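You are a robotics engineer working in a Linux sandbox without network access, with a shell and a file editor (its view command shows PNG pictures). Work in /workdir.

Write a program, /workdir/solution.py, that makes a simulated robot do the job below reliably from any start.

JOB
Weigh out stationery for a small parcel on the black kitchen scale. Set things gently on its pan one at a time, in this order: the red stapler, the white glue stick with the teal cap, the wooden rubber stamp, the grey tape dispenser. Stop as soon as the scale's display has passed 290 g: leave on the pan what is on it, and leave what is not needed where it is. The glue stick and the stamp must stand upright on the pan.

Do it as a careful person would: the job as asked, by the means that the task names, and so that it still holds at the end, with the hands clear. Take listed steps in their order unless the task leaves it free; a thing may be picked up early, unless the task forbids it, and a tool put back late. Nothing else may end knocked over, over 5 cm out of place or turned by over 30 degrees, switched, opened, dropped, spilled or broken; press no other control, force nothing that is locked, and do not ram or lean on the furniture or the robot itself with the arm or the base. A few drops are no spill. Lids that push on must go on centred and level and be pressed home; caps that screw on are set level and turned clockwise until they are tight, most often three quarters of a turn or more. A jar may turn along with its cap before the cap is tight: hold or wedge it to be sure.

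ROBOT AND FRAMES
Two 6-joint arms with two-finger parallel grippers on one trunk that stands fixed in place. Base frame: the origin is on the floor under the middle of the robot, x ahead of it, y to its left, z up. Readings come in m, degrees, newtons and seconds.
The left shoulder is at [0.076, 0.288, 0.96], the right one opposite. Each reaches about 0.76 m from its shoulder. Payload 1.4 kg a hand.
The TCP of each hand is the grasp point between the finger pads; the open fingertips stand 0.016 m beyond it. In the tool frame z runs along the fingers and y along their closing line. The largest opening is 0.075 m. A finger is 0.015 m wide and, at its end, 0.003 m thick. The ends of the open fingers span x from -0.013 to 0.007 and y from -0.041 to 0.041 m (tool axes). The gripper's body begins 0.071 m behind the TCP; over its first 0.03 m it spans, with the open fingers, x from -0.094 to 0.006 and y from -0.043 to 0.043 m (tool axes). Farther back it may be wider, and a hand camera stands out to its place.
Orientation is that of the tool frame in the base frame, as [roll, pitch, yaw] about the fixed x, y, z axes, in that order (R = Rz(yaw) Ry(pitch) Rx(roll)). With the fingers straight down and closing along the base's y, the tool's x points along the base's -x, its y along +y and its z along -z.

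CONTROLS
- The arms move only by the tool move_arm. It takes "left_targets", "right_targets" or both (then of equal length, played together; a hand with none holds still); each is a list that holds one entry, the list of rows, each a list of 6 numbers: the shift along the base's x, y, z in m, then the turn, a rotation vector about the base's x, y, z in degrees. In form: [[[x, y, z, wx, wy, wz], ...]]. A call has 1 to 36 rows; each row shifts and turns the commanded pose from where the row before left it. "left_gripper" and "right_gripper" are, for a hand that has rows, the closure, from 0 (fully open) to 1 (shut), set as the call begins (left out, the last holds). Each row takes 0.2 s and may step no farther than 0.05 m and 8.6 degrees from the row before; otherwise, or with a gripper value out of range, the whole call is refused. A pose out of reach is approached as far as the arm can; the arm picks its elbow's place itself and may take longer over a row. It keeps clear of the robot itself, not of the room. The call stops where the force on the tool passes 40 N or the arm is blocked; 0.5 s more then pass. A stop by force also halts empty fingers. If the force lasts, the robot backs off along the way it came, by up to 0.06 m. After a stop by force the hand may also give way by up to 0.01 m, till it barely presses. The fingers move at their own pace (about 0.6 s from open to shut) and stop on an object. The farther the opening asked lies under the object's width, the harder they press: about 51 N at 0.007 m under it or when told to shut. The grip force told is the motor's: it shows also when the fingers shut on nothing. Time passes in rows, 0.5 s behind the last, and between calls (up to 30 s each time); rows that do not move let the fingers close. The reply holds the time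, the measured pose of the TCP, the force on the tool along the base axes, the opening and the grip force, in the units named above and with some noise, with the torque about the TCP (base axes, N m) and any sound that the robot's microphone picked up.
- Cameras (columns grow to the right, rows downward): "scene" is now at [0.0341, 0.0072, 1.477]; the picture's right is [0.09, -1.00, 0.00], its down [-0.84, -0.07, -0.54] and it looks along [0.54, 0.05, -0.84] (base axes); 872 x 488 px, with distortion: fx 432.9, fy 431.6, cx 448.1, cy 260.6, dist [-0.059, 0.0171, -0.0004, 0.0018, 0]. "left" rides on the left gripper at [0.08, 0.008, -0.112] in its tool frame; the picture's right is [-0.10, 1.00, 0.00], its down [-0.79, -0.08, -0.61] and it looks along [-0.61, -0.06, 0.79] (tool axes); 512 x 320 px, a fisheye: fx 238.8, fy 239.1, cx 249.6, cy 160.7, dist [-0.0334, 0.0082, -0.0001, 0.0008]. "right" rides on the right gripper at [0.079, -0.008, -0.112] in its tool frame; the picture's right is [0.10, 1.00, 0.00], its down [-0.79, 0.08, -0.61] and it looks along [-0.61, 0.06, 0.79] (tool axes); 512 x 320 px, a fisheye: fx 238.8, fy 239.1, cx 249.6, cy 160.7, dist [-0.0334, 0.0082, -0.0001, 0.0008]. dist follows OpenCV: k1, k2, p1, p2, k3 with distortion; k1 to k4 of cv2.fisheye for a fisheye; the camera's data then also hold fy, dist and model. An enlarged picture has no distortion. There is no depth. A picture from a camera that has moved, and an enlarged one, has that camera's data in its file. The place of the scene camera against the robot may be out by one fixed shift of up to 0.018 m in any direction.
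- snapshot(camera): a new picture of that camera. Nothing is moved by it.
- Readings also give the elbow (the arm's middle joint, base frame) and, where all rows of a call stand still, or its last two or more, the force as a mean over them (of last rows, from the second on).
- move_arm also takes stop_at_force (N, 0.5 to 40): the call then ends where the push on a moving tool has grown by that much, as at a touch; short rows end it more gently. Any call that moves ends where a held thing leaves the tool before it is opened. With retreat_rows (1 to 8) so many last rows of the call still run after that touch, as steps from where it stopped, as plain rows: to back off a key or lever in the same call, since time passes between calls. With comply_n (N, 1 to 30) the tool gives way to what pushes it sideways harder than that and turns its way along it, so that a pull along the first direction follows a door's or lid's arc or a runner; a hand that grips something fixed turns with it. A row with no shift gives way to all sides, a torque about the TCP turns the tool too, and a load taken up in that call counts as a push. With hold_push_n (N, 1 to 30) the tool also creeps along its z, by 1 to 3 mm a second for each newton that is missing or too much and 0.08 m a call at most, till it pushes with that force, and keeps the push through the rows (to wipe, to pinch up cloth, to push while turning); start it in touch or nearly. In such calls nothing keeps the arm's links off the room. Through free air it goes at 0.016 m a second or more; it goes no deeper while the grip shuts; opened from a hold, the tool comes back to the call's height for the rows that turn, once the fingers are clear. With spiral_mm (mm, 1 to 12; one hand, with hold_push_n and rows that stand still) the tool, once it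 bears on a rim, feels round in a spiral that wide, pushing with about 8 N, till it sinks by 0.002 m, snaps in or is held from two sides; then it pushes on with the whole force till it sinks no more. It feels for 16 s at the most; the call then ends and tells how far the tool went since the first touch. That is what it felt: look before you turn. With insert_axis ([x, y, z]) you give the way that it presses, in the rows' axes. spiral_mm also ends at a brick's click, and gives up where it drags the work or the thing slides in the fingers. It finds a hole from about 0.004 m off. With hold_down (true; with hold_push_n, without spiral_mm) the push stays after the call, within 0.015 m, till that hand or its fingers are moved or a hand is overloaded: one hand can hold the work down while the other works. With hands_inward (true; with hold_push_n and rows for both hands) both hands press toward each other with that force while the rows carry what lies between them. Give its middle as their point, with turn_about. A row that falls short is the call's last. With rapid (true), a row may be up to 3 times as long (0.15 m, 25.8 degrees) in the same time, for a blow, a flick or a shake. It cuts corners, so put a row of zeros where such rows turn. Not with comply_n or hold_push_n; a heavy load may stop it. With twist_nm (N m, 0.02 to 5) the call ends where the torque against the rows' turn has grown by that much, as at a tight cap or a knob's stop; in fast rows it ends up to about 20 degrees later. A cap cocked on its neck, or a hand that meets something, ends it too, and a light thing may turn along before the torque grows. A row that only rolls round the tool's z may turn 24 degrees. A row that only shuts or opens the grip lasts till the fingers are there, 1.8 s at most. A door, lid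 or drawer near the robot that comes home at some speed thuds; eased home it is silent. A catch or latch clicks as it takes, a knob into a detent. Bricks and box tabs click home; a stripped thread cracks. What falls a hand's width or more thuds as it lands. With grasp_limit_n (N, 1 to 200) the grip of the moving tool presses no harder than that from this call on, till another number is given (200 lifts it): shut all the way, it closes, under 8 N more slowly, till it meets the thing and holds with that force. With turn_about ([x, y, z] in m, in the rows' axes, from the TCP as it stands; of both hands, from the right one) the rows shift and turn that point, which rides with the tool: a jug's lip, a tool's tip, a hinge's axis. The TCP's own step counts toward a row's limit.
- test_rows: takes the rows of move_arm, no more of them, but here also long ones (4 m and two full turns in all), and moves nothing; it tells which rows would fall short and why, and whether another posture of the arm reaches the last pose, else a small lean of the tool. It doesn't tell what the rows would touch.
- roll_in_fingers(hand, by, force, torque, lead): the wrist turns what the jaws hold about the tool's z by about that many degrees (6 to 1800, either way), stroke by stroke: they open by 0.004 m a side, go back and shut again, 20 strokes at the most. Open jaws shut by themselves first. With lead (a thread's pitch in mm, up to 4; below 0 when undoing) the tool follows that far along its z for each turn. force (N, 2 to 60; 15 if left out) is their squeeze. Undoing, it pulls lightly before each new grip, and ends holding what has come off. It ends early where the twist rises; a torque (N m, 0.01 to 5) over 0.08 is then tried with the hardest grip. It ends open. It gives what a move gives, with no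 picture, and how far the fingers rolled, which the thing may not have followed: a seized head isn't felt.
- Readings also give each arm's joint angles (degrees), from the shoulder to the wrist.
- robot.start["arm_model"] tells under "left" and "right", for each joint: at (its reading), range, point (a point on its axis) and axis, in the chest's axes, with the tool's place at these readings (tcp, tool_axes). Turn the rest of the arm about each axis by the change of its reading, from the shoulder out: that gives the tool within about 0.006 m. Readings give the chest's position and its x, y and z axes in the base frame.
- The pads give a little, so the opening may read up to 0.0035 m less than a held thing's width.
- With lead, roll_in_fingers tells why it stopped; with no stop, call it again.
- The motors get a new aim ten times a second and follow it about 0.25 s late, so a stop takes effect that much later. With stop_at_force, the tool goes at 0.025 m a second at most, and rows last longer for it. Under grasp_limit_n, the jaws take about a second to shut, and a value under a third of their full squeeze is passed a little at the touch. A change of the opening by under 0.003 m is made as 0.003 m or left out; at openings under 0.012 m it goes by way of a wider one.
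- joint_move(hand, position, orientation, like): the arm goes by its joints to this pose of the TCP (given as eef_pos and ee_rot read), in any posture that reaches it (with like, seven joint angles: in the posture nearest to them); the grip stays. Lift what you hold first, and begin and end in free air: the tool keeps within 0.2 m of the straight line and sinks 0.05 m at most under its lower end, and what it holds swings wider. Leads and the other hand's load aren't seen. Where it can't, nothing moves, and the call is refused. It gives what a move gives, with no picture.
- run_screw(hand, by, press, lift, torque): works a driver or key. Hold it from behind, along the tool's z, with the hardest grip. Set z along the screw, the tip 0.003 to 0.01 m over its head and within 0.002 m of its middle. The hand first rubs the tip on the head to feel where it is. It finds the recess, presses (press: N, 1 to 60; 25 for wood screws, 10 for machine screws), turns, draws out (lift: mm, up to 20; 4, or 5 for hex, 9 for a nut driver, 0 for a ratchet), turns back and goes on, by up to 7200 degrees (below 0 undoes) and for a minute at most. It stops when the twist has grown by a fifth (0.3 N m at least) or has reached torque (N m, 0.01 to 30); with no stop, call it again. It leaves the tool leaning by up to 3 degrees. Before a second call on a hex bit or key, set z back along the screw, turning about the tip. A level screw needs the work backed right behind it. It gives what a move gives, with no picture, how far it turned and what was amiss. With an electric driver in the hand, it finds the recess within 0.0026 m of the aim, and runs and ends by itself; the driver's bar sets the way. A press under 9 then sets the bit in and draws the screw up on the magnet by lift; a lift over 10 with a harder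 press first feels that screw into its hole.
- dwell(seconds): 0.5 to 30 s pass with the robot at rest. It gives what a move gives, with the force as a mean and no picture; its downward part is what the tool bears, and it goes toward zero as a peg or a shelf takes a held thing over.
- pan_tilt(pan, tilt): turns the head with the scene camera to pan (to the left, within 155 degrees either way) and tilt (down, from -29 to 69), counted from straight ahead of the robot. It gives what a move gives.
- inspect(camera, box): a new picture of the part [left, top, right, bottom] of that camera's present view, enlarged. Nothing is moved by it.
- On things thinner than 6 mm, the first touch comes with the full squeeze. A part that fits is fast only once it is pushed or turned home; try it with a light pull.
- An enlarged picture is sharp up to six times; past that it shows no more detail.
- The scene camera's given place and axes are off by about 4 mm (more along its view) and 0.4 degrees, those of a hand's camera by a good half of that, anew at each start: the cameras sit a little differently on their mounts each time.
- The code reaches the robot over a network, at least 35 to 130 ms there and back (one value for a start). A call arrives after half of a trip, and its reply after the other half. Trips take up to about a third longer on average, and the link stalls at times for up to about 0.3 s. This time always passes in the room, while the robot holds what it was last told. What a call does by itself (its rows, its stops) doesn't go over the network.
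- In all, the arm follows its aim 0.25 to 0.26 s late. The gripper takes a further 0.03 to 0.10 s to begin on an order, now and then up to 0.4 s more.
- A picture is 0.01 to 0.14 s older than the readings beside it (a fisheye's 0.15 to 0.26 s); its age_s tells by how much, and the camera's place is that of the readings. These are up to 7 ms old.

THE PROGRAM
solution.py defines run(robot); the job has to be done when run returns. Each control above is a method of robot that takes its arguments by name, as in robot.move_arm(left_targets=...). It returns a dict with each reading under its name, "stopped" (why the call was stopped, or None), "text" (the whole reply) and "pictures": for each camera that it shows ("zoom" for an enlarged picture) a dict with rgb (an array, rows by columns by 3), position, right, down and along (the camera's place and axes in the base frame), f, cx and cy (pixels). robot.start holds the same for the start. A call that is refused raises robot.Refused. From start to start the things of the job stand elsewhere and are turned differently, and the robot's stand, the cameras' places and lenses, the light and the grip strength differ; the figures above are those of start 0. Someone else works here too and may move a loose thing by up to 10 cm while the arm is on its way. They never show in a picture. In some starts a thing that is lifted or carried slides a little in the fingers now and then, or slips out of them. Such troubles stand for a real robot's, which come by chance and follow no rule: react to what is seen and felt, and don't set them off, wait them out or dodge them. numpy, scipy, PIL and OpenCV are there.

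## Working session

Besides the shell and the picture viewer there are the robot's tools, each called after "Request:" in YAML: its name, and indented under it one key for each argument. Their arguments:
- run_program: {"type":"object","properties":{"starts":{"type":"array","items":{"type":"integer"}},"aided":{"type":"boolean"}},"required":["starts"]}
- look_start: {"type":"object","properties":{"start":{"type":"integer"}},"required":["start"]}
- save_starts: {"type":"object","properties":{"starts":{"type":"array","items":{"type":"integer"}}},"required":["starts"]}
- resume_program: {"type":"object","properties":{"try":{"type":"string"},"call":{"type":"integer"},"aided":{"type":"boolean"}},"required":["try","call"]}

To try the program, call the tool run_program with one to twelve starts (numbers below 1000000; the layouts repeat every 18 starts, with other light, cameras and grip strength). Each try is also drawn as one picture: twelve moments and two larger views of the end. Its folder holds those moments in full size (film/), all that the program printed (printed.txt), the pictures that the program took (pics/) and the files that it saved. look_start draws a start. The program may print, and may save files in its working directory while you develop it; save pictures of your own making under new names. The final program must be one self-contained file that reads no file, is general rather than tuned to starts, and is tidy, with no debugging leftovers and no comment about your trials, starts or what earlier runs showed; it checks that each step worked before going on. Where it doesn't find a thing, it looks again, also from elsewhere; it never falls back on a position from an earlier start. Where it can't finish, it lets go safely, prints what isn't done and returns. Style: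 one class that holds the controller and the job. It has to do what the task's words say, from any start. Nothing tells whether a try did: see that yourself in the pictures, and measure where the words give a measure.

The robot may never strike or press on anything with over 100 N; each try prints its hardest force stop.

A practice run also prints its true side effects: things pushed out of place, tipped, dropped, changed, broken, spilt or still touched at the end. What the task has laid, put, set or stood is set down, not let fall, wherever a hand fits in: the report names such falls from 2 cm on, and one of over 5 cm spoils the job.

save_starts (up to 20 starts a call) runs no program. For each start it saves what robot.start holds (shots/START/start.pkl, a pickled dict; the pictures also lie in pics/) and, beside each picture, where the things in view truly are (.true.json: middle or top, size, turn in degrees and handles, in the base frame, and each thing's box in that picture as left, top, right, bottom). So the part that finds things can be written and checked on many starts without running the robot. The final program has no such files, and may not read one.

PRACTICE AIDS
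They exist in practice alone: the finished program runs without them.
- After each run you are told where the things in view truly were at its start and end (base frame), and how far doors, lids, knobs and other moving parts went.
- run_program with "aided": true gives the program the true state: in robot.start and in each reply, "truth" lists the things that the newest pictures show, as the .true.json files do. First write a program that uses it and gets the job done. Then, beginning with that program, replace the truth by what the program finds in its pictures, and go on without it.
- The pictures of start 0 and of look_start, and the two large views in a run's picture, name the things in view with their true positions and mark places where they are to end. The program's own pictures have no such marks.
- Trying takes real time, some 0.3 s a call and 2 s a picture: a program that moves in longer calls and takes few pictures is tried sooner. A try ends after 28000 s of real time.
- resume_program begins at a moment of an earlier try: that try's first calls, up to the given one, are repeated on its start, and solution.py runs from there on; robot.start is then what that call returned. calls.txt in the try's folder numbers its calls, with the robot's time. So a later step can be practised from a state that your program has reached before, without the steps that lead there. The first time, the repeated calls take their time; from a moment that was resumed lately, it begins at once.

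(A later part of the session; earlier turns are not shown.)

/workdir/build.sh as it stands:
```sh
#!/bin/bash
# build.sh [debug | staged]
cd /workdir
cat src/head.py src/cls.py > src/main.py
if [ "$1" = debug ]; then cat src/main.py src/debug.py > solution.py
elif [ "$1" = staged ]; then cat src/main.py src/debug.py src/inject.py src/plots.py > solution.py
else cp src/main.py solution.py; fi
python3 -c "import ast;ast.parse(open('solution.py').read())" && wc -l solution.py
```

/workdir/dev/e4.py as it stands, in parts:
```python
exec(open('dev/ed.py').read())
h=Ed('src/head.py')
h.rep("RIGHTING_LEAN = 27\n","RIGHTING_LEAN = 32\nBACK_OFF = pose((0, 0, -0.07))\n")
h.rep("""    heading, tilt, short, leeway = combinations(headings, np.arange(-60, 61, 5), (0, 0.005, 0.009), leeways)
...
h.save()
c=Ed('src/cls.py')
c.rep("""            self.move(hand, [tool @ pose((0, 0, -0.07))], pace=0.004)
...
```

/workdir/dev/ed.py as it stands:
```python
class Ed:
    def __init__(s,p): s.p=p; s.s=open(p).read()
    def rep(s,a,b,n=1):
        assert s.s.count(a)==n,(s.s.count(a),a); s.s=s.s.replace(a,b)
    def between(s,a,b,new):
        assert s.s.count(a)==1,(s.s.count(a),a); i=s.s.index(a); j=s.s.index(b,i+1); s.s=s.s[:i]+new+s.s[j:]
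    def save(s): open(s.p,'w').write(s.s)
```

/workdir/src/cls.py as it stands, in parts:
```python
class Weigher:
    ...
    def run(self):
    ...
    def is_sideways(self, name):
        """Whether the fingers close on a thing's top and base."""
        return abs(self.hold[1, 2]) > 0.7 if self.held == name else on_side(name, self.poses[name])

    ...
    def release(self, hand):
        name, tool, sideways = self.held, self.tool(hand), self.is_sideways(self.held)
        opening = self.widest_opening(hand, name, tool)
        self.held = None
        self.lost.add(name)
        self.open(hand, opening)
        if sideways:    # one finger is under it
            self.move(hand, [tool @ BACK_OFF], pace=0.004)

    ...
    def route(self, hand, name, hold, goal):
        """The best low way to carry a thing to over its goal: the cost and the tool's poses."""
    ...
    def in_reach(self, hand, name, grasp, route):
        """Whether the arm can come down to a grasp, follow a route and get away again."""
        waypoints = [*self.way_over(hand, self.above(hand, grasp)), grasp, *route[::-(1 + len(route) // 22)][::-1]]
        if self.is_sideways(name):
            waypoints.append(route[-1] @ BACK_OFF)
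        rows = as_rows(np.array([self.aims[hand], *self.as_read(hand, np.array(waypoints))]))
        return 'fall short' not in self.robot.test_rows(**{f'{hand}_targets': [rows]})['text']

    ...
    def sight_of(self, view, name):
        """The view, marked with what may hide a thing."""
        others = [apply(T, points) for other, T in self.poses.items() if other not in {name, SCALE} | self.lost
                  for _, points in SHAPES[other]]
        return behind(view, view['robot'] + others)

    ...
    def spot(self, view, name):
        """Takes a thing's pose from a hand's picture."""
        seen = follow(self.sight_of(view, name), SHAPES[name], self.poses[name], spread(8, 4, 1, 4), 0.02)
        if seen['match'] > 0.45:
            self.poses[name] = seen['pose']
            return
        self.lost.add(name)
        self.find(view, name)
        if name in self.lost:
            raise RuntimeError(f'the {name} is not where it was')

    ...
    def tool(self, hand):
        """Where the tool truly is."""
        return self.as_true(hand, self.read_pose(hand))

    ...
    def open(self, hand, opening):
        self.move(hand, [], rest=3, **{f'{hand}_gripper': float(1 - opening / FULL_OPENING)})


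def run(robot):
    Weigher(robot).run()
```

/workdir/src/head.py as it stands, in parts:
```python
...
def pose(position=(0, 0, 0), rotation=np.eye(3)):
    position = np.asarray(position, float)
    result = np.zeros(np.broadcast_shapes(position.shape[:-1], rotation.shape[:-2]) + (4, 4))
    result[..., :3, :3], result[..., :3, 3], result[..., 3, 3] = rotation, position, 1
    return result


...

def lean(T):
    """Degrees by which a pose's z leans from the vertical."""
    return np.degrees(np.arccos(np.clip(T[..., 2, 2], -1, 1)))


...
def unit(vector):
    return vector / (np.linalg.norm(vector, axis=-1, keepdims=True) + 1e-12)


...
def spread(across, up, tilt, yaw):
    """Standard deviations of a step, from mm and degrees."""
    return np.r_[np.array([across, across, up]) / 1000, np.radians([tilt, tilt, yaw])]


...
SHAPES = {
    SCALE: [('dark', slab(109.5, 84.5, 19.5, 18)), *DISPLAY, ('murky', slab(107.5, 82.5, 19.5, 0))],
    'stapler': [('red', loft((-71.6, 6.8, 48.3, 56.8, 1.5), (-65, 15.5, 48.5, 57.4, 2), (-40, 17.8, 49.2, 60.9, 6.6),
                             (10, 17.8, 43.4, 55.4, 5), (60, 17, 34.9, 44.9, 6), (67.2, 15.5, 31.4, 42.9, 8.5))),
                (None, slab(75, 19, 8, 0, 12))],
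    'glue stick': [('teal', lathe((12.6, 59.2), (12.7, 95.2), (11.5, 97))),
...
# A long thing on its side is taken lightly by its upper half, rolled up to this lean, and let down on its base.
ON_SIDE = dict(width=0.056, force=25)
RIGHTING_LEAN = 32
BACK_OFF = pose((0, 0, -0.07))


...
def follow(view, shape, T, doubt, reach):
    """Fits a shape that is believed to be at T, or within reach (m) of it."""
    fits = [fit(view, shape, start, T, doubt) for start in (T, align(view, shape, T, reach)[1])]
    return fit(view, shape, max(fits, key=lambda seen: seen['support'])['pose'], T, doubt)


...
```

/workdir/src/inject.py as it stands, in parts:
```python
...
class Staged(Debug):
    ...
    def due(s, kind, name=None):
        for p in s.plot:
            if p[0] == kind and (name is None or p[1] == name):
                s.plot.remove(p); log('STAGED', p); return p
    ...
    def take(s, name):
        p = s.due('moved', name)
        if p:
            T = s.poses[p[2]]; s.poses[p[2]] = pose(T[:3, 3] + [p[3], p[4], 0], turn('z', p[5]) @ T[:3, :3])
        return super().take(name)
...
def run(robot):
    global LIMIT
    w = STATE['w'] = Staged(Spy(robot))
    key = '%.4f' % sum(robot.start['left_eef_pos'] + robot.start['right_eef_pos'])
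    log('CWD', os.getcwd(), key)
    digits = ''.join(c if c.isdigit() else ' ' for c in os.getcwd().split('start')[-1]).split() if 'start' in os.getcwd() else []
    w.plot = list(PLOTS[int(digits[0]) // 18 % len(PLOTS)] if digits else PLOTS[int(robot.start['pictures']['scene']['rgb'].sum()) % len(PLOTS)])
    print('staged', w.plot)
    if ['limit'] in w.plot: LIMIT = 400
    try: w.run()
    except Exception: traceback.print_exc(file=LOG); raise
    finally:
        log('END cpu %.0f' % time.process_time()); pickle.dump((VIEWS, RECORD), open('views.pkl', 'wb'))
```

```bash
cd /workdir && grep -v "fit #\|sight\|display" runs/017_start2182/log.txt | cut -c1-220 | sed -n 91,110p; echo; grep -v "fit #\|sight\|display" runs/016_start2182/log.txt | cut -c1-220 | sed -n '/PLAN stapler.*lean [89]/,/PLAN stapler.*lean [0-5]\./p' | tail -32; ls runs/017_start2182/film
```

```text
 134.3    move right 1 [ 423. -300.  828.] miss [1.6 -0.5 3.9 | -0.9 -0.2 -0.2] w 68.7 f 0 F [0.6, -0.3, -3.1]
 136.4    move right 1 [ 422. -300.  951.] miss [-0.4 -0.2 0.7 | -0.0 -0.0 -0.0] w 68.7 f 0 F [-3.1, -2.4, -2.1]
 140.8    move right 9 [ 202. -390. 1003.] miss [2.4 -0.1 3.4 | -0.8 -0.5 -0.4] w 74.6 f 0 F [2.1, 0.1, 1.4]
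 140.8 SURVEY
 140.8    recognise #94 stapler at [ 490. -430.  771.] m0.66 v0.74 s74 (0.459 -0.380 0.761 yaw -3 lean 70.6)
 140.8    recognise #95 stapler at [ 215. -230.  771.] m0.05 v1.00 s7 (0.206 -0.162 0.747 yaw -88 lean 0.0)
 140.8    recognise #96 stapler at [ 665. -595.  771.] m0.25 v1.00 s38 (0.700 -0.578 0.747 yaw -174 lean 0.1)
 140.8   find stapler vs truth [  5. -11.] yaw 170 tilt 91
 140.8 MAKE_SURE_OF scale
 140.8 MAKE_SURE_OF stapler
 140.8 TAKE stapler
 140.8 MAKE_SURE_OF stapler
 140.8 !! take no way to move the stapler
 140.8 SURVEY
 140.8 MAKE_SURE_OF scale
 140.8 MAKE_SURE_OF stapler
 140.8 TAKE stapler
 140.8 MAKE_SURE_OF stapler
 140.8 !! take no way to move the stapler
 140.8 SURVEY

  99.8 DELIVER
 101.1    move right 1 [ 464. -345.  791.] miss [-6.8 0.0 -9.3 | 0.2 1.7 -0.1] w 47.8 f 22 F [-0.3, -1.1, -4.3]
 102.1    move right 1 [ 470. -346.  798.] miss [-0.0 -0.2 -2.2 | -0.0 0.0 0.1] w 47.8 f 22 F [-0.4, 0.6, -4.3]
 103.1    move right 1 [ 470. -345.  800.] miss [-0.3 0.1 -0.1 | -0.0 0.0 0.1] w 47.8 f 22 F [1.2, -0.7, -4.9]
 103.1    recognise #87 tape dispenser at [ 505. -495.  773.] m0.60 v0.90 s105 (0.493 -0.470 0.747 yaw -165 lean 0.1)
 103.1   find tape dispenser vs truth [-0.8 -1.1] yaw -0 tilt 0
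 103.1   carry (0.481 -0.318 0.782 yaw 162 lean 84.0) vs truth [-3.3 -6.7] yaw 3 tilt 92 -> scale (-0.070 -0.160 0.010 yaw 180 lean 32.0) 12 top 18
 111.7    move right 12 [ 451. -352.  807.] miss [3.4 1.4 -2.1 | 2.7 -0.1 1.2] w 47.8 f 22 F [-1.8, -0.3, 0.9]
 111.7   carry (0.454 -0.347 0.773 yaw -179 lean 34.7) vs truth [-0.5 -3.3] yaw -1 tilt 43 -> scale (-0.070 -0.160 0.010 yaw 180 lean 32.0) 3 top 18
 111.7 LOWER right
 113.8    move right 1 [ 448. -354.  797.] miss [0.3 -0.2 1.3 | 0.1 0.0 -0.2] w 47.6 f 22 F [-1.8, -0.9, -0.9]
 114.7    move right 1 [ 448. -353.  796.] miss [0.6 0.5 0.1 | 0.1 -0.3 0.1] w 47.6 f 22 F [-0.6, 0.4, 0.4]
 115.5    move right 1 [ 447. -354.  794.] miss [-0.7 -0.4 0.0 | -0.3 0.2 0.0] w 47.6 f 22 F [-1.0, -0.4, -0.8]
 116.4    move right 1 [ 447. -354.  791.] miss [-0.5 0.1 -0.5 | -0.3 0.4 0.1] w 47.6 f 22 F [-6.6, -2.8, 1.0]
 117.2    move right 1 [ 447. -356.  791.] miss [-0.6 -1.6 2.0 | -0.3 0.3 -0.1] w 47.6 f 22 F [-1.1, -0.3, 0.6]
 118.1    move right 1 [ 448. -354.  791.] miss [-0.1 0.2 1.9 | -0.4 0.2 0.2] w 47.6 f 21 F [1.3, 1.1, 1.1]
 118.9    move right 1 [ 447. -355.  791.] miss [-0.3 -0.6 1.7 | -0.4 0.2 0.1] w 47.4 f 20 F [-1.4, -1.7, 1.4]
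 119.7    move right 1 [ 448. -355.  791.] miss [-0.2 -0.5 1.9 | -0.4 0.1 0.1] w 47.4 f 20 F [-3.7, -1.9, 2.3]
 121.1    move right 1 [ 449. -354.  790.] miss [0.9 -0.4 1.1 | -0.4 -0.0 -0.0] w 47.3 f 23 F [-1.9, -1.7, 1.6]
 121.1 RELEASE right
 122.7    move right 0 [ 449. -354.  789.] miss [1.4 -0.1 0.9 | -0.3 -0.4 -0.1] w 69.2 f 0 F [-2.5, -1.2, 2.4]
 127.1    move right 1 [ 432. -297.  824.] miss [2.0 -0.4 -1.3 | 0.2 -0.7 -0.3] w 69.2 f 0 F [0.2, -0.9, -1.5]
 129.2    move right 1 [ 431. -297.  950.] miss [-1.3 -0.1 -0.1 | -0.1 0.1 -0.0] w 69.2 f 0 F [0.3, -0.9, -1.9]
 132.0    move right 1 [ 200. -389. 1001.] miss [0.0 0.7 1.4 | -0.7 -0.2 -0.3] w 75.0 f 0 F [-0.1, 0.7, -1.4]
 132.0 SURVEY
 132.0    recognise #107 stapler at [ 410. -355.  771.] m0.90 v1.00 s135 (0.448 -0.344 0.746 yaw -176 lean 0.2)
 132.0   find stapler vs truth [-3.6  0.6] yaw 0 tilt 0
 132.0 MAKE_SURE_OF scale
 132.0 MAKE_SURE_OF stapler
 132.0 TAKE stapler
 132.0 MAKE_SURE_OF stapler
 132.0 PLAN stapler right (0.448 -0.344 0.746 yaw -176 lean 0.2) heading 4 tilt 20 0.0s
00_0s.png
01_9s.png
02_24s.png
03_40s.png
04_54s.png
05_71s.png
06_76s.png
07_88s.png
08_103s.png
09_115s.png
10_130s.png
11_148s.png
```

```bash
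cd /workdir && python3 - <<'E'
exec(open('dev/ed.py').read())
c=Ed('src/cls.py')
c.rep('''        seen = follow(self.sight_of(view, name), SHAPES[name], self.poses[name], spread(8, 4, 1, 4), 0.02)
''','''        doubt = spread(8, 4, 0.2 if self.is_sideways(name) else 1, 4)
        seen = follow(self.sight_of(view, name), SHAPES[name], self.poses[name], doubt, 0.02)
''')
c.save()
h=Ed('src/head.py')
h.rep('RIGHTING_LEAN = 32','RIGHTING_LEAN = 27')
h.save()
i=Ed('src/inject.py')
i.rep('''        p = s.due('moved', name)
''','''        if s.due('stop', name): raise SystemExit
        p = s.due('moved', name)
''')
i.rep('''    try: w.run()
''','''    try: w.run()
    except SystemExit: pass
''')
i.save()
E
for L in 32 27 24; do sed -i "s/^RIGHTING_LEAN = .*/RIGHTING_LEAN = $L/" src/head.py; python3 dev/plantest2.py stapler 24 | tail -3 | cut -c1-200; done
```

```text
stapler ok 1.0 legs [ 0  0 24]
22 4 stapler [ 0.369 -0.368] yaw -15 sc [ 0.51  -0.187] r h -15 t 20 s0.0>h  -0 t 20 s0.0 (-135,-138,   0) z37 0.7s | r h   0 t 20 s0.0>h  -0 t 20 s0.0 (-135,-138,  -0) z38 0.7s | r h  -0 t 20 s0.0>h 
23 5 stapler [ 0.446 -0.241] yaw -129 sc [ 0.583 -0.05 ] r h  51 t 10 s0.0>h  -0 t 10 s0.0 (-208,-100, 180) z18 0.9s | r h  -0 t 10 s0.0>h  -0 t 10 s0.0 (-208,-100, 180) z18 1.1s | r h  -0 t 10 s0.0>h
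stapler ok 0.125 legs [0 0 1 2]
22 4 stapler [ 0.369 -0.368] yaw -15 sc [ 0.51  -0.187] r h -15 t 20 s0.0>h  -0 t 20 s0.0 (-135,-138,   0) z37 0.7s | r h   0 t 20 s0.0>h  -0 t 20 s0.0 (-135,-138,  -0) z38 0.7s | r h  -0 t 20 s0.0>h 
23 5 stapler [ 0.446 -0.241] yaw -129 sc [ 0.583 -0.05 ] r h  51 t 10 s0.0>h  -0 t 10 s0.0 (-208,-100, 180) z18 0.8s | r h  -0 t 10 s0.0>h  -0 t 10 s0.0 (-208,-100, 180) z18 1.0s | r h  -0 t 10 s0.0>h
stapler ok 0.0 legs []
```

```bash
cd /workdir && sed -i "s/^ON_SIDE = dict(width=0.056/ON_SIDE = dict(width=0.048/" src/head.py && for L in 25 22; do sed -i "s/^RIGHTING_LEAN = .*/RIGHTING_LEAN = $L/" src/head.py; python3 dev/plantest2.py stapler 24 | tail -3 | cut -c1-200; done
sed -i "s/^RIGHTING_LEAN = .*/RIGHTING_LEAN = 25/" src/head.py
cat > src/plots.py <<'E'
PLOTS = [
 [['drop', 'stapler', 0.011], ['stop', 'glue stick']],
 [['drop', 'stapler', 0.012], ['stop', 'glue stick']],
 [['drop', 'stapler', 0.009], ['stop', 'glue stick']],
 [['drop', 'stapler', 0.013], ['stop', 'glue stick']],
]
E
./build.sh staged
```

```text
stapler ok 1.0 legs [ 0  0 24]
stapler ok 1.0 legs [ 0  0 24]
1466 solution.py
```

Request:
run_program:
  starts: [2182,2163,2179,2187,2208,2191]
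  aided: true

```text
start 2182: the program ran to its end; ended at 157 s after 118 calls; force stops 0; side effects: stapler tipped; picture: runs/018_start2182/film.png
truly, at the start (base frame, m): stapler middle [0.437, -0.328, 0.756], turned 160.0 degrees; kitchen scale pan top [0.528, -0.187, 0.758], turned -90.0 degrees; glue stick middle [0.333, -0.01, 0.788], turned -121.0 degrees; rubber stamp middle [0.344, 0.075, 0.779], turned 42.0 degrees; tape dispenser middle [0.484, -0.466, 0.776], turned -165.0 degrees; stapler arm middle [0.436, -0.328, 0.781], turned to -0.0 degrees (shut 0.0, open 9.0); kitchen scale tare button middle [0.424, -0.242, 0.759], slid to -0.0 (shut 0.0, open 0.002); kitchen scale middle [0.51, -0.187, 0.749], turned -90.0 degrees
truly, at the end (base frame, m): stapler middle [0.342, -0.368, 0.759], turned -176.0 degrees; kitchen scale pan top [0.528, -0.187, 0.758], turned -90.0 degrees; glue stick middle [0.333, -0.01, 0.788], turned -121.0 degrees; rubber stamp middle [0.344, 0.075, 0.779], turned 42.0 degrees; tape dispenser middle [0.484, -0.466, 0.776], turned -165.0 degrees; stapler arm middle [0.343, -0.393, 0.758], turned to -0.0 degrees (shut 0.0, open 9.0); kitchen scale tare button middle [0.424, -0.242, 0.759], slid to -0.0 (shut 0.0, open 0.002); brown paper bag middle [0.38, -0.775, 0.885]; kitchen scale middle [0.51, -0.187, 0.749], turned -90.0 degrees
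truly, parts that move: stapler arm turns from 0 (shut) to 9 (open) degrees: -0 at the start, -0 to 9 on the way, -0 at the end; kitchen scale tare button slides from 0 (shut) to 2 (open) mm: -0 at the start, -0 to -0 on the way, -0 at the end; button of the front black pen slides from 0 (shut) to 6 (open) mm: -0 at the start, -0 to -0 on the way, -0 at the end; button of the side black pen slides from 0 (shut) to 6 (open) mm: -0 at the start, -0 to -0 on the way, -0 at the end; button of the rear black pen slides from 0 (shut) to 6 (open) mm: -0 at the start, -0 to -0 on the way, -0 at the end
staged [['drop', 'stapler', 0.012], ['stop', 'glue stick']]
The display reads 0 g.
Starting over: staged slip
Starting over: no way to move the stapler
Starting over: no way to move the stapler
Starting over: no way to move the stapler
Starting over: no way to move the stapler
Starting over: no way to move the stapler
Starting over: no way to move the stapler
Starting over: no way to move the stapler
Starting over: no way to move the stapler
Starting over: no way to move the stapler
Starting over: no way to move the stapler
Starting over: no way to move the stapler
Starting over: no way to move the stapler
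Starting over: no way to move the stapler
Starting over: no way to move the stapler
Not done: the display was not seen to pass 290 g; no way to move the stapler.
The stapler is not known to be in its place on the pan.

start 2163: the program ran to its end; ended at 172 s after 147 calls; force stops 0; side effects: none; picture: runs/018_start2163/film.png
truly, at the start (base frame, m): stapler middle [0.55, -0.232, 0.756], turned -136.0 degrees; kitchen scale pan top [0.528, -0.064, 0.758], turned -90.0 degrees; glue stick middle [0.421, 0.152, 0.788], turned 113.0 degrees; rubber stamp middle [0.371, 0.286, 0.779], turned -117.0 degrees; tape dispenser middle [0.474, -0.378, 0.776], turned -170.0 degrees; brown paper bag middle [0.38, -0.675, 0.885]; kitchen scale middle [0.51, -0.064, 0.749], turned -90.0 degrees; kitchen scale tare button middle [0.424, -0.119, 0.759], slid to -0.0 (shut 0.0, open 0.002); stapler arm middle [0.549, -0.233, 0.781], turned to -0.0 degrees (shut 0.0, open 9.0)
truly, at the end (base frame, m): stapler middle [0.532, -0.103, 0.774], turned -180.0 degrees; kitchen scale pan top [0.528, -0.064, 0.758], turned -90.0 degrees; glue stick middle [0.421, 0.152, 0.788], turned 113.0 degrees; rubber stamp middle [0.371, 0.286, 0.779], turned -117.0 degrees; tape dispenser middle [0.474, -0.378, 0.776], turned -170.0 degrees; brown paper bag middle [0.38, -0.675, 0.885]; kitchen scale tare button middle [0.424, -0.119, 0.759], slid to -0.0 (shut 0.0, open 0.002)
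truly, parts that move: kitchen scale tare button slides from 0 (shut) to 2 (open) mm: -0 at the start, -0 to -0 on the way, -0 at the end; stapler arm turns from 0 (shut) to 9 (open) degrees: -0 at the start, -0 to 1.3 on the way, -0 at the end; button of the front black pen slides from 0 (shut) to 6 (open) mm: -0 at the start, -0 to -0 on the way, -0 at the end; button of the rear black pen slides from 0 (shut) to 6 (open) mm: -0 at the start, -0 to -0 on the way, -0 at the end
staged [['drop', 'stapler', 0.011], ['stop', 'glue stick']]
The display reads 0 g.
Starting over: staged slip
The display reads 230 g.

start 2179: the program ran to its end; ended at 155 s after 124 calls; force stops 0; side effects: stapler tipped; picture: runs/018_start2179/film.png
truly, at the start (base frame, m): stapler middle [0.494, -0.314, 0.756], turned 156.0 degrees; kitchen scale pan top [0.578, -0.142, 0.758], turned -90.0 degrees; glue stick middle [0.414, -0.073, 0.788], turned 101.0 degrees; rubber stamp middle [0.376, 0.014, 0.779], turned -141.0 degrees; tape dispenser middle [0.427, -0.428, 0.776], turned 165.0 degrees; brown paper bag middle [0.43, -0.725, 0.885]; kitchen scale tare button middle [0.474, -0.197, 0.759], slid to -0.0 (shut 0.0, open 0.002); kitchen scale middle [0.56, -0.142, 0.749], turned -90.0 degrees; stapler arm middle [0.493, -0.314, 0.781], turned to -0.0 degrees (shut 0.0, open 9.0)
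truly, at the end (base frame, m): stapler middle [0.372, -0.342, 0.764], turned -174.0 degrees; kitchen scale pan top [0.578, -0.142, 0.758], turned -90.0 degrees; glue stick middle [0.414, -0.073, 0.788], turned 101.0 degrees; rubber stamp middle [0.376, 0.014, 0.779], turned -141.0 degrees; tape dispenser middle [0.427, -0.429, 0.776], turned 166.0 degrees; stapler arm middle [0.373, -0.364, 0.776], turned to -0.0 degrees (shut 0.0, open 9.0); kitchen scale tare button middle [0.474, -0.197, 0.759], slid to -0.0 (shut 0.0, open 0.002); brown paper bag middle [0.43, -0.725, 0.885]
truly, parts that move: kitchen scale tare button slides from 0 (shut) to 2 (open) mm: -0 at the start, -0 to -0 on the way, -0 at the end; stapler arm turns from 0 (shut) to 9 (open) degrees: -0 at the start, -0 to 9 on the way, -0 at the end; button of the front black pen slides from 0 (shut) to 6 (open) mm: -0 at the start, -0 to -0 on the way, -0 at the end; button of the side black pen slides from 0 (shut) to 6 (open) mm: -0 at the start, -0 to -0 on the way, -0 at the end
staged [['drop', 'stapler', 0.012], ['stop', 'glue stick']]
The display reads 0 g.
Starting over: staged slip
Starting over: no way to move the stapler
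Starting over: no way to move the stapler
Starting over: no way to move the stapler
Starting over: no way to move the stapler
Starting over: no way to move the stapler
Starting over: no way to move the stapler
Starting over: no way to move the stapler
Starting over: no way to move the stapler
Starting over: no way to move the stapler
Starting over: no way to move the stapler
Starting over: no way to move the stapler
Starting over: no way to move the stapler
Starting over: no way to move the stapler
Starting over: no way to move the stapler
Not done: the display was not seen to pass 290 g; no way to move the stapler.
The stapler is not known to be in its place on the pan.

start 2187: the program ran to its end; ended at 131 s after 100 calls; force stops 0; side effects: none; picture: runs/018_start2187/film.png
truly, at the start (base frame, m): stapler middle [0.451, -0.352, 0.756], turned 132.0 degrees; kitchen scale pan top [0.478, -0.177, 0.758], turned -90.0 degrees; glue stick middle [0.363, -0.026, 0.788], turned 78.0 degrees; rubber stamp middle [0.338, 0.048, 0.779], turned -33.0 degrees; tape dispenser middle [0.47, -0.542, 0.776], turned -159.0 degrees; brown paper bag middle [0.33, -0.775, 0.885]; kitchen scale middle [0.46, -0.177, 0.749], turned -90.0 degrees; kitchen scale tare button middle [0.374, -0.232, 0.759], slid to -0.0 (shut 0.0, open 0.002); stapler arm middle [0.45, -0.351, 0.781], turned to -0.0 degrees (shut 0.0, open 9.0)
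truly, at the end (base frame, m): stapler middle [0.482, -0.216, 0.774], turned -180.0 degrees; kitchen scale pan top [0.478, -0.177, 0.758], turned -90.0 degrees; glue stick middle [0.363, -0.026, 0.788], turned 78.0 degrees; rubber stamp middle [0.338, 0.048, 0.779], turned -33.0 degrees; tape dispenser middle [0.47, -0.542, 0.776], turned -159.0 degrees; kitchen scale tare button middle [0.374, -0.232, 0.759], slid to -0.0 (shut 0.0, open 0.002); stapler arm middle [0.481, -0.216, 0.799], turned to -0.0 degrees (shut 0.0, open 9.0); kitchen scale middle [0.46, -0.177, 0.749], turned -90.0 degrees; brown paper bag middle [0.33, -0.775, 0.885]
truly, parts that move: kitchen scale tare button slides from 0 (shut) to 2 (open) mm: -0 at the start, -0 to -0 on the way, -0 at the end; stapler arm turns from 0 (shut) to 9 (open) degrees: -0 at the start, -0 to 0.1 on the way, -0 at the end; button of the front black pen slides from 0 (shut) to 6 (open) mm: -0 at the start, -0 to -0 on the way, -0 at the end; button of the side black pen slides from 0 (shut) to 6 (open) mm: -0 at the start, -0 to -0 on the way, -0 at the end
staged [['drop', 'stapler', 0.012], ['stop', 'glue stick']]
The display reads 0 g.
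Starting over: the stapler is not in the fingers
The display reads 230 g.

start 2208: the program ran to its end; ended at 212 s after 164 calls; force stops 0; side effects: none; picture: runs/018_start2208/film.png
truly, at the start (base frame, m): stapler middle [0.394, -0.258, 0.756], turned 155.0 degrees; kitchen scale pan top [0.464, -0.05, 0.758], turned -90.0 degrees; glue stick middle [0.314, 0.076, 0.788], turned 173.0 degrees; rubber stamp middle [0.349, 0.259, 0.779], turned 137.0 degrees; tape dispenser middle [0.417, -0.427, 0.776], turned 43.0 degrees; brown paper bag middle [0.38, -0.725, 0.885]; kitchen scale middle [0.446, -0.05, 0.749], turned -90.0 degrees; kitchen scale tare button middle [0.36, -0.105, 0.759], slid to -0.0 (shut 0.0, open 0.002); stapler arm middle [0.393, -0.257, 0.781], turned to -0.0 degrees (shut 0.0, open 9.0)
truly, at the end (base frame, m): stapler middle [0.466, -0.091, 0.774], turned -180.0 degrees; kitchen scale pan top [0.464, -0.05, 0.758], turned -90.0 degrees; glue stick middle [0.314, 0.076, 0.788], turned 173.0 degrees; rubber stamp middle [0.349, 0.259, 0.779], turned 137.0 degrees; tape dispenser middle [0.417, -0.427, 0.776], turned 43.0 degrees; brown paper bag middle [0.38, -0.725, 0.885]; kitchen scale tare button middle [0.36, -0.105, 0.759], slid to -0.0 (shut 0.0, open 0.002); stapler arm middle [0.465, -0.091, 0.799], turned to -0.0 degrees (shut 0.0, open 9.0)
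truly, parts that move: kitchen scale tare button slides from 0 (shut) to 2 (open) mm: -0 at the start, -0 to -0 on the way, -0 at the end; stapler arm turns from 0 (shut) to 9 (open) degrees: -0 at the start, -0 to 9 on the way, -0 at the end; button of the front black pen slides from 0 (shut) to 6 (open) mm: -0 at the start, -0 to -0 on the way, -0 at the end; button of the side black pen slides from 0 (shut) to 6 (open) mm: -0 at the start, -0 to -0 on the way, -0 at the end
staged [['drop', 'stapler', 0.009], ['stop', 'glue stick']]
The display reads 0 g.
Starting over: staged slip
The display reads 230 g.

start 2191: the program ran to its end; ended at 247 s after 211 calls; force stops 0; side effects: none; picture: runs/018_start2191/film.png
truly, at the start (base frame, m): stapler middle [0.517, -0.226, 0.756], turned -12.0 degrees; kitchen scale pan top [0.548, -0.05, 0.758], turned -90.0 degrees; glue stick middle [0.426, 0.076, 0.788], turned 72.0 degrees; rubber stamp middle [0.412, 0.227, 0.779], turned -52.0 degrees; tape dispenser middle [0.516, -0.417, 0.776], turned 58.0 degrees; brown paper bag middle [0.43, -0.725, 0.885]; kitchen scale tare button middle [0.444, -0.105, 0.759], slid to -0.0 (shut 0.0, open 0.002); kitchen scale middle [0.53, -0.05, 0.749], turned -90.0 degrees; stapler arm middle [0.518, -0.226, 0.781], turned to -0.0 degrees (shut 0.0, open 9.0)
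truly, at the end (base frame, m): stapler middle [0.545, -0.09, 0.774], turned 0.0 degrees; kitchen scale pan top [0.548, -0.05, 0.758], turned -90.0 degrees; glue stick middle [0.426, 0.076, 0.788], turned 72.0 degrees; rubber stamp middle [0.412, 0.227, 0.779], turned -52.0 degrees; tape dispenser middle [0.516, -0.417, 0.776], turned 58.0 degrees; brown paper bag middle [0.43, -0.725, 0.885]; kitchen scale tare button middle [0.444, -0.105, 0.759], slid to -0.0 (shut 0.0, open 0.002)
truly, parts that move: kitchen scale tare button slides from 0 (shut) to 2 (open) mm: -0 at the start, -0 to -0 on the way, -0 at the end; stapler arm turns from 0 (shut) to 9 (open) degrees: -0 at the start, -0 to 9 on the way, -0 at the end; button of the front black pen slides from 0 (shut) to 6 (open) mm: -0 at the start, -0 to -0 on the way, -0 at the end; button of the blue pen slides from 0 (shut) to 6 (open) mm: -0 at the start, -0 to -0 on the way, -0 at the end
staged [['drop', 'stapler', 0.012], ['stop', 'glue stick']]
The display reads 0 g.
Starting over: staged slip
The display reads 230 g.
```

```bash
cd /workdir && for s in 2182 2179 2208 2191; do echo == $s; grep -v "fit #\|sight\|display\|recognise" runs/018_start$s/log.txt | cut -c1-170 | sed -n '/STAGED/,$p' | grep -v "MAKE_SURE\|SURVEY\|TAKE\|no way" | sed -n '/PLAN/,$p' | grep "PLAN\|carry\|RELEASE\|find stapler\|spot\|!!" -A0 | head -14; done; grep -v "fit #\|sight\|display\|recognise" runs/018_start2182/log.txt | cut -c1-170 | sed -n '/LOWER/,/SURVEY/p'
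```

```text
== 2182
 100.2 PLAN stapler right (0.476 -0.323 0.766 yaw 172 lean 84.5) heading -8 tilt 15 0.3s
--
 107.9   spot (0.475 -0.324 0.764 yaw 172 lean 84.6) vs truth [ -6.1 -13.4] yaw -0 tilt 91
--
 113.1   spot (0.477 -0.324 0.764 yaw 172 lean 84.6) vs truth [ -4.8 -13.2] yaw -0 tilt 91
--
 115.8   spot (0.477 -0.324 0.762 yaw 171 lean 84.6) vs truth [ -5.  -13.6] yaw -1 tilt 91
--
 121.7   carry (0.480 -0.323 0.780 yaw 171 lean 90.1) vs truth [ 0.4 -7.2] yaw 4 tilt 92 -> scale (-0.170 -0.135 0.008 yaw 180 lean 25.0) 14 top 18
--
 132.2   carry (0.353 -0.322 0.771 yaw -179 lean 27.8) vs truth [ 1.  -5.3] yaw -0 tilt 30 -> scale (-0.170 -0.135 0.008 yaw 180 lean 25.0) 3 top 18
--
 138.0 RELEASE right
--
== 2179
  98.8 PLAN stapler right (0.524 -0.270 0.763 yaw 170 lean 90.9) heading -10 tilt 35 0.4s
--
 106.4   spot (0.522 -0.271 0.764 yaw 170 lean 90.9) vs truth [ -5.6 -13. ] yaw 0 tilt 91
--
 109.4   spot (0.519 -0.269 0.772 yaw 169 lean 90.8) vs truth [ -8.5 -11.5] yaw -1 tilt 91
--
 112.0   spot (0.519 -0.268 0.765 yaw 168 lean 90.9) vs truth [ -9.9 -10.3] yaw -2 tilt 91
--
 113.4   spot (0.519 -0.268 0.765 yaw 168 lean 90.9) vs truth [-9.6 -9.8] yaw -2 tilt 91
--
 120.1   carry (0.518 -0.266 0.782 yaw 168 lean 90.1) vs truth [-6.2 -4.2] yaw 0 tilt 92 -> scale (-0.200 -0.176 0.008 yaw -180 lean 25.0) 17 top 18
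--
 125.2   carry (0.425 -0.298 0.783 yaw 177 lean 55.0) vs truth [-6.  -3.3] yaw -1 tilt 57 -> scale (-0.200 -0.176 0.008 yaw -180 lean 25.0) 9 top 18
--
== 2208
  99.9 PLAN stapler right (0.441 -0.168 0.768 yaw 175 lean 95.4) heading -5 tilt 25 0.4s
--
 107.1   spot (0.439 -0.168 0.772 yaw 175 lean 95.4) vs truth [ -4.3 -12.4] yaw 0 tilt 91
--
 110.1   spot (0.437 -0.166 0.776 yaw 176 lean 95.5) vs truth [ -5.4 -10.8] yaw 1 tilt 91
--
 111.7   spot (0.420 -0.162 0.778 yaw 174 lean 95.4) vs truth [-23.7  -7.1] yaw -1 tilt 91
 111.7 PLAN stapler right (0.420 -0.162 0.778 yaw 174 lean 95.4) heading -6 tilt 25 0.5s
--
 118.7   spot (0.428 -0.164 0.784 yaw 175 lean 95.5) vs truth [-15.5  -9.2] yaw -0 tilt 91
--
 120.8   spot (0.418 -0.163 0.785 yaw 174 lean 95.5) vs truth [-25.4  -7.9] yaw -1 tilt 91
--
 123.5   spot (0.412 -0.160 0.782 yaw 175 lean 95.5) vs truth [-31.2  -4.5] yaw -0 tilt 91
== 2191
  90.1 PLAN stapler right (0.538 -0.168 0.769 yaw -4 lean 85.2) heading -4 tilt 25 0.3s
--
  97.0   spot (0.538 -0.170 0.769 yaw -2 lean 85.2) vs truth [  1.7 -14.7] yaw 1 tilt 91
--
 100.8   find stapler vs truth [ -4.2 -12.2] yaw -1 tilt 91
 100.8   spot (0.533 -0.167 0.777 yaw -4 lean 95.8) vs truth [ -4.2 -12.2] yaw -1 tilt 91
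--
 103.9   spot (0.526 -0.166 0.780 yaw -3 lean 95.8) vs truth [-11.  -11.4] yaw -0 tilt 91
--
 105.9   spot (0.524 -0.165 0.781 yaw -3 lean 95.8) vs truth [-12.8  -9.8] yaw -0 tilt 91
 105.9 PLAN stapler right (0.524 -0.165 0.781 yaw -3 lean 95.8) heading -3 tilt 25 0.6s
--
 112.8   spot (0.531 -0.167 0.783 yaw -4 lean 95.9) vs truth [ -6.5 -12.1] yaw -1 tilt 91
--
 132.2 LOWER right
 134.2    move right 1 [ 348. -326.  795.] miss [-1.2 -0.9 0.1 | -0.2 -0.1 -0.3] w 47.4 f 22 F [-1.4, -2.4, 0.3]
 135.0    move right 1 [ 351. -324.  792.] miss [1.6 0.9 -0.1 | 0.1 -0.3 0.1] w 47.4 f 22 F [-1.3, -2.2, -0.2]
 135.8    move right 1 [ 349. -325.  790.] miss [-0.2 0.1 -0.9 | 0.1 -0.2 0.1] w 47.4 f 22 F [0.9, -0.1, -0.3]
 136.7    move right 1 [ 350. -325.  789.] miss [1.5 -0.1 0.9 | -0.1 0.0 -0.1] w 47.4 f 22 F [-1.5, -3.2, 1.0]
 138.0    move right 1 [ 348. -325.  788.] miss [-0.7 -0.5 1.2 | -0.3 0.3 0.3] w 47.4 f 22 F [0.0, -3.0, 2.6]
 138.0 RELEASE right
 139.6    move right 0 [ 347. -326.  788.] miss [-2.1 -1.5 1.6 | -0.9 0.9 0.3] w 60.5 f 1 F [0.7, 0.7, -0.5]
 144.1    move right 1 [ 329. -267.  823.] miss [2.4 -1.7 7.7 | -1.8 -0.5 0.7] w 60.5 f 0 F [-0.6, -2.6, 1.4]
 146.1    move right 1 [ 329. -267.  951.] miss [0.3 -0.4 -0.0 | -0.2 0.1 0.3] w 60.5 f 0 F [1.4, 0.5, -2.5]
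 150.6    move right 9 [ 201. -391. 1001.] miss [1.3 -0.5 0.7 | -0.2 0.1 -0.4] w 75.0 f 0 F [1.8, 0.2, 1.7]
 150.6 SURVEY
```

```bash
cd /workdir && awk '$2>135 && $2<147' runs/018_start2182/calls.txt; cat > solution.py <<'E'
import numpy as np
from scipy.spatial.transform import Rotation as Ro
def show(robot,tag,r):
    p=robot.inspect(camera='scene',box=[560,240,740,400])
    t={t['name']:t for t in p['truth']}
    s=t.get('stapler',{}); a=t.get('stapler arm',{})
    print(tag,r['right_eef_pos'],r['right_grip_width'],r['right_force'],s.get('centre'),s.get('tilt'),s.get('yaw'),a.get('centre'))
def run(robot):
    r=robot.start
    R=Ro.from_euler('xyz',r['right_ee_rot'],degrees=True).as_matrix(); print(R.round(2))
    show(robot,'start',r)
    r=robot.move_arm(right_targets=[[[0]*6]*3],right_gripper=1-61/75); show(robot,'open',r)
    for k in range(7):
        r=robot.move_arm(right_targets=[[[*(-R[:,2]*0.0035),0,0,0]]*2]); show(robot,'back%d'%k,r)
E
```

```text
96 135.8 s move_arm
97 136.7 s move_arm
98 138.0 s move_arm
99 138.2 s inspect
100 139.6 s move_arm
101 144.1 s move_arm
102 146.1 s move_arm
```

Request:
resume_program:
  try: "018_start2182"
  call: 98
  aided: true

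```text
start 2182: the program ran to its end; ended at 148 s after 17 calls; force stops 0; side effects: stapler tipped; picture: runs/019_start2182/film.png
truly, at the start (base frame, m): stapler middle [0.437, -0.328, 0.756], turned 160.0 degrees; kitchen scale pan top [0.528, -0.187, 0.758], turned -90.0 degrees; glue stick middle [0.333, -0.01, 0.788], turned -121.0 degrees; rubber stamp middle [0.344, 0.075, 0.779], turned 42.0 degrees; tape dispenser middle [0.484, -0.466, 0.776], turned -165.0 degrees; stapler arm middle [0.436, -0.328, 0.781], turned to -0.0 degrees (shut 0.0, open 9.0); kitchen scale tare button middle [0.424, -0.242, 0.759], slid to -0.0 (shut 0.0, open 0.002); kitchen scale middle [0.51, -0.187, 0.749], turned -90.0 degrees
truly, at the end (base frame, m): stapler middle [0.341, -0.357, 0.759], turned -177.0 degrees; glue stick middle [0.333, -0.01, 0.788], turned -121.0 degrees; rubber stamp middle [0.344, 0.075, 0.779], turned 42.0 degrees; tape dispenser middle [0.484, -0.466, 0.776], turned -165.0 degrees; stapler arm middle [0.341, -0.382, 0.758], turned to -0.0 degrees (shut 0.0, open 9.0); kitchen scale tare button middle [0.424, -0.242, 0.759], slid to -0.0 (shut 0.0, open 0.002); kitchen scale middle [0.51, -0.187, 0.749], turned -90.0 degrees
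truly, parts that move: stapler arm turns from 0 (shut) to 9 (open) degrees: -0 at the start, -0 to 9 on the way, -0 at the end; kitchen scale tare button slides from 0 (shut) to 2 (open) mm: -0 at the start, -0 to -0 on the way, -0 at the end
[[-0.94 -0.01  0.34]
 [-0.32  0.39 -0.87]
 [-0.12 -0.92 -0.37]]
start [0.3417, -0.3188, 0.7852] 0.0474 [-0.6, -3.2, 0.8] [0.339, -0.332, 0.767] 27 -179.0 [0.339, -0.339, 0.781]
open [0.3402, -0.32, 0.7856] 0.0605 [1.3, 0.8, 0.6] [0.34, -0.33, 0.762] 26 -177.0 [0.339, -0.34, 0.785]
back0 [0.3367, -0.3145, 0.7898] 0.0605 [-0.3, -2.2, 1.5] [0.339, -0.331, 0.763] 34 -176.0 [0.339, -0.345, 0.784]
back1 [0.3339, -0.3096, 0.7944] 0.0605 [-1.2, -3.2, 1.4] [0.341, -0.357, 0.759] 91 -177.0 [0.341, -0.382, 0.758]
back2 [0.3328, -0.3032, 0.7973] 0.0605 [-0.2, -0.8, 0.4] [0.341, -0.357, 0.759] 91 -177.0 [0.341, -0.382, 0.758]
back3 [0.3312, -0.2972, 0.8014] 0.0605 [0.2, -3.0, 0.8] [0.341, -0.357, 0.759] 91 -177.0 [0.341, -0.382, 0.758]
back4 [0.3291, -0.2931, 0.8046] 0.0605 [-0.3, -3.1, 1.1] [0.341, -0.357, 0.759] 91 -177.0 [0.341, -0.382, 0.758]
back5 [0.3269, -0.2862, 0.8076] 0.0605 [-1.2, -3.5, 2.1] [0.341, -0.357, 0.759] 91 -177.0 [0.341, -0.382, 0.758]
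back6 [0.325, -0.2802, 0.8103] 0.0605 [-1.5, -4.8, 3.1] [0.341, -0.357, 0.759] 91 -177.0 [0.341, -0.382, 0.758]
```

```bash
cd /workdir && sed -i 's/\*(-R\[:,2\]\*0.0035)/*(-R[:,2]*[1,1,0]*0.0035)/' solution.py && tail -2 solution.py
```

```text
    for k in range(7):
        r=robot.move_arm(right_targets=[[[*(-R[:,2]*[1,1,0]*0.0035),0,0,0]]*2]); show(robot,'back%d'%k,r)
```

Request:
resume_program:
  try: "018_start2182"
  call: 98
  aided: true

```text
start 2182: the program ran to its end; ended at 148 s after 17 calls; force stops 0; side effects: none; picture: runs/020_start2182/film.png
truly, at the start (base frame, m): stapler middle [0.437, -0.328, 0.756], turned 160.0 degrees; kitchen scale pan top [0.528, -0.187, 0.758], turned -90.0 degrees; glue stick middle [0.333, -0.01, 0.788], turned -121.0 degrees; rubber stamp middle [0.344, 0.075, 0.779], turned 42.0 degrees; tape dispenser middle [0.484, -0.466, 0.776], turned -165.0 degrees; stapler arm middle [0.436, -0.328, 0.781], turned to -0.0 degrees (shut 0.0, open 9.0); kitchen scale tare button middle [0.424, -0.242, 0.759], slid to -0.0 (shut 0.0, open 0.002); kitchen scale middle [0.51, -0.187, 0.749], turned -90.0 degrees
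truly, at the end (base frame, m): stapler middle [0.336, -0.312, 0.756], turned -169.0 degrees; kitchen scale pan top [0.528, -0.187, 0.758], turned -90.0 degrees; glue stick middle [0.333, -0.01, 0.788], turned -121.0 degrees; rubber stamp middle [0.344, 0.075, 0.779], turned 42.0 degrees; tape dispenser middle [0.484, -0.466, 0.776], turned -165.0 degrees; stapler arm middle [0.335, -0.313, 0.781], turned to -0.0 degrees (shut 0.0, open 9.0); kitchen scale tare button middle [0.424, -0.242, 0.759], slid to -0.0 (shut 0.0, open 0.002); kitchen scale middle [0.51, -0.187, 0.749], turned -90.0 degrees
truly, parts that move: stapler arm turns from 0 (shut) to 9 (open) degrees: -0 at the start, -0 to 9 on the way, -0 at the end; kitchen scale tare button slides from 0 (shut) to 2 (open) mm: -0 at the start, -0 to -0 on the way, -0 at the end
[[-0.94 -0.01  0.34]
 [-0.32  0.39 -0.87]
 [-0.12 -0.92 -0.37]]
start [0.3417, -0.3188, 0.7852] 0.0474 [-0.6, -3.2, 0.8] [0.339, -0.332, 0.767] 27 -179.0 [0.339, -0.339, 0.781]
open [0.3402, -0.32, 0.7856] 0.0605 [1.3, 0.8, 0.6] [0.34, -0.33, 0.762] 26 -177.0 [0.339, -0.34, 0.785]
back0 [0.3373, -0.3141, 0.7875] 0.0605 [-0.1, -2.3, 2.9] [0.339, -0.328, 0.763] 28 -175.0 [0.339, -0.34, 0.785]
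back1 [0.3347, -0.3088, 0.7878] 0.0605 [-1.4, -4.0, 2.1] [0.339, -0.326, 0.762] 25 -174.0 [0.339, -0.336, 0.785]
back2 [0.3328, -0.3032, 0.7887] 0.0605 [-1.6, -2.7, 1.8] [0.338, -0.324, 0.762] 24 -172.0 [0.338, -0.334, 0.785]
back3 [0.3312, -0.2971, 0.7899] 0.0605 [-0.2, -3.5, 2.0] [0.338, -0.322, 0.762] 22 -171.0 [0.338, -0.332, 0.785]
back4 [0.3291, -0.2923, 0.7908] 0.0605 [-0.7, -3.4, 1.1] [0.337, -0.321, 0.762] 22 -170.0 [0.338, -0.33, 0.785]
back5 [0.3272, -0.2854, 0.7916] 0.0605 [0.4, -1.4, 0.1] [0.336, -0.312, 0.756] 0 -169.0 [0.335, -0.313, 0.781]
back6 [0.3245, -0.2796, 0.7918] 0.0605 [-0.8, -5.2, 3.5] [0.336, -0.312, 0.756] 0 -169.0 [0.335, -0.313, 0.781]
```

```bash
cd /workdir && python3 - <<'E'
exec(open('dev/ed.py').read())
c=Ed('src/cls.py')
c.rep('''        doubt = spread(8, 4, 0.2 if self.is_sideways(name) else 1, 4)
''','''        doubt = spread(4, 1, 0.2, 3) if self.is_sideways(name) else spread(8, 4, 1, 4)
''')
c.rep('[tool @ BACK_OFF]','[drawn_back(tool)]')
c.rep('waypoints.append(route[-1] @ BACK_OFF)','waypoints.append(drawn_back(route[-1]))')
c.save()
h=Ed('src/head.py')
h.rep('''BACK_OFF = pose((0, 0, -0.07))
''','')
h.rep('''def lean(T):''','''def drawn_back(tool):
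    """A tool's pose after it has backed away on the level."""
    return pose(tool[:3, 3] - 0.07 * unit(tool[:3, 2] * [1, 1, 0]), tool[:3, :3])


def lean(T):''')
h.save()
E
./build.sh staged
```

```text
1470 solution.py
```

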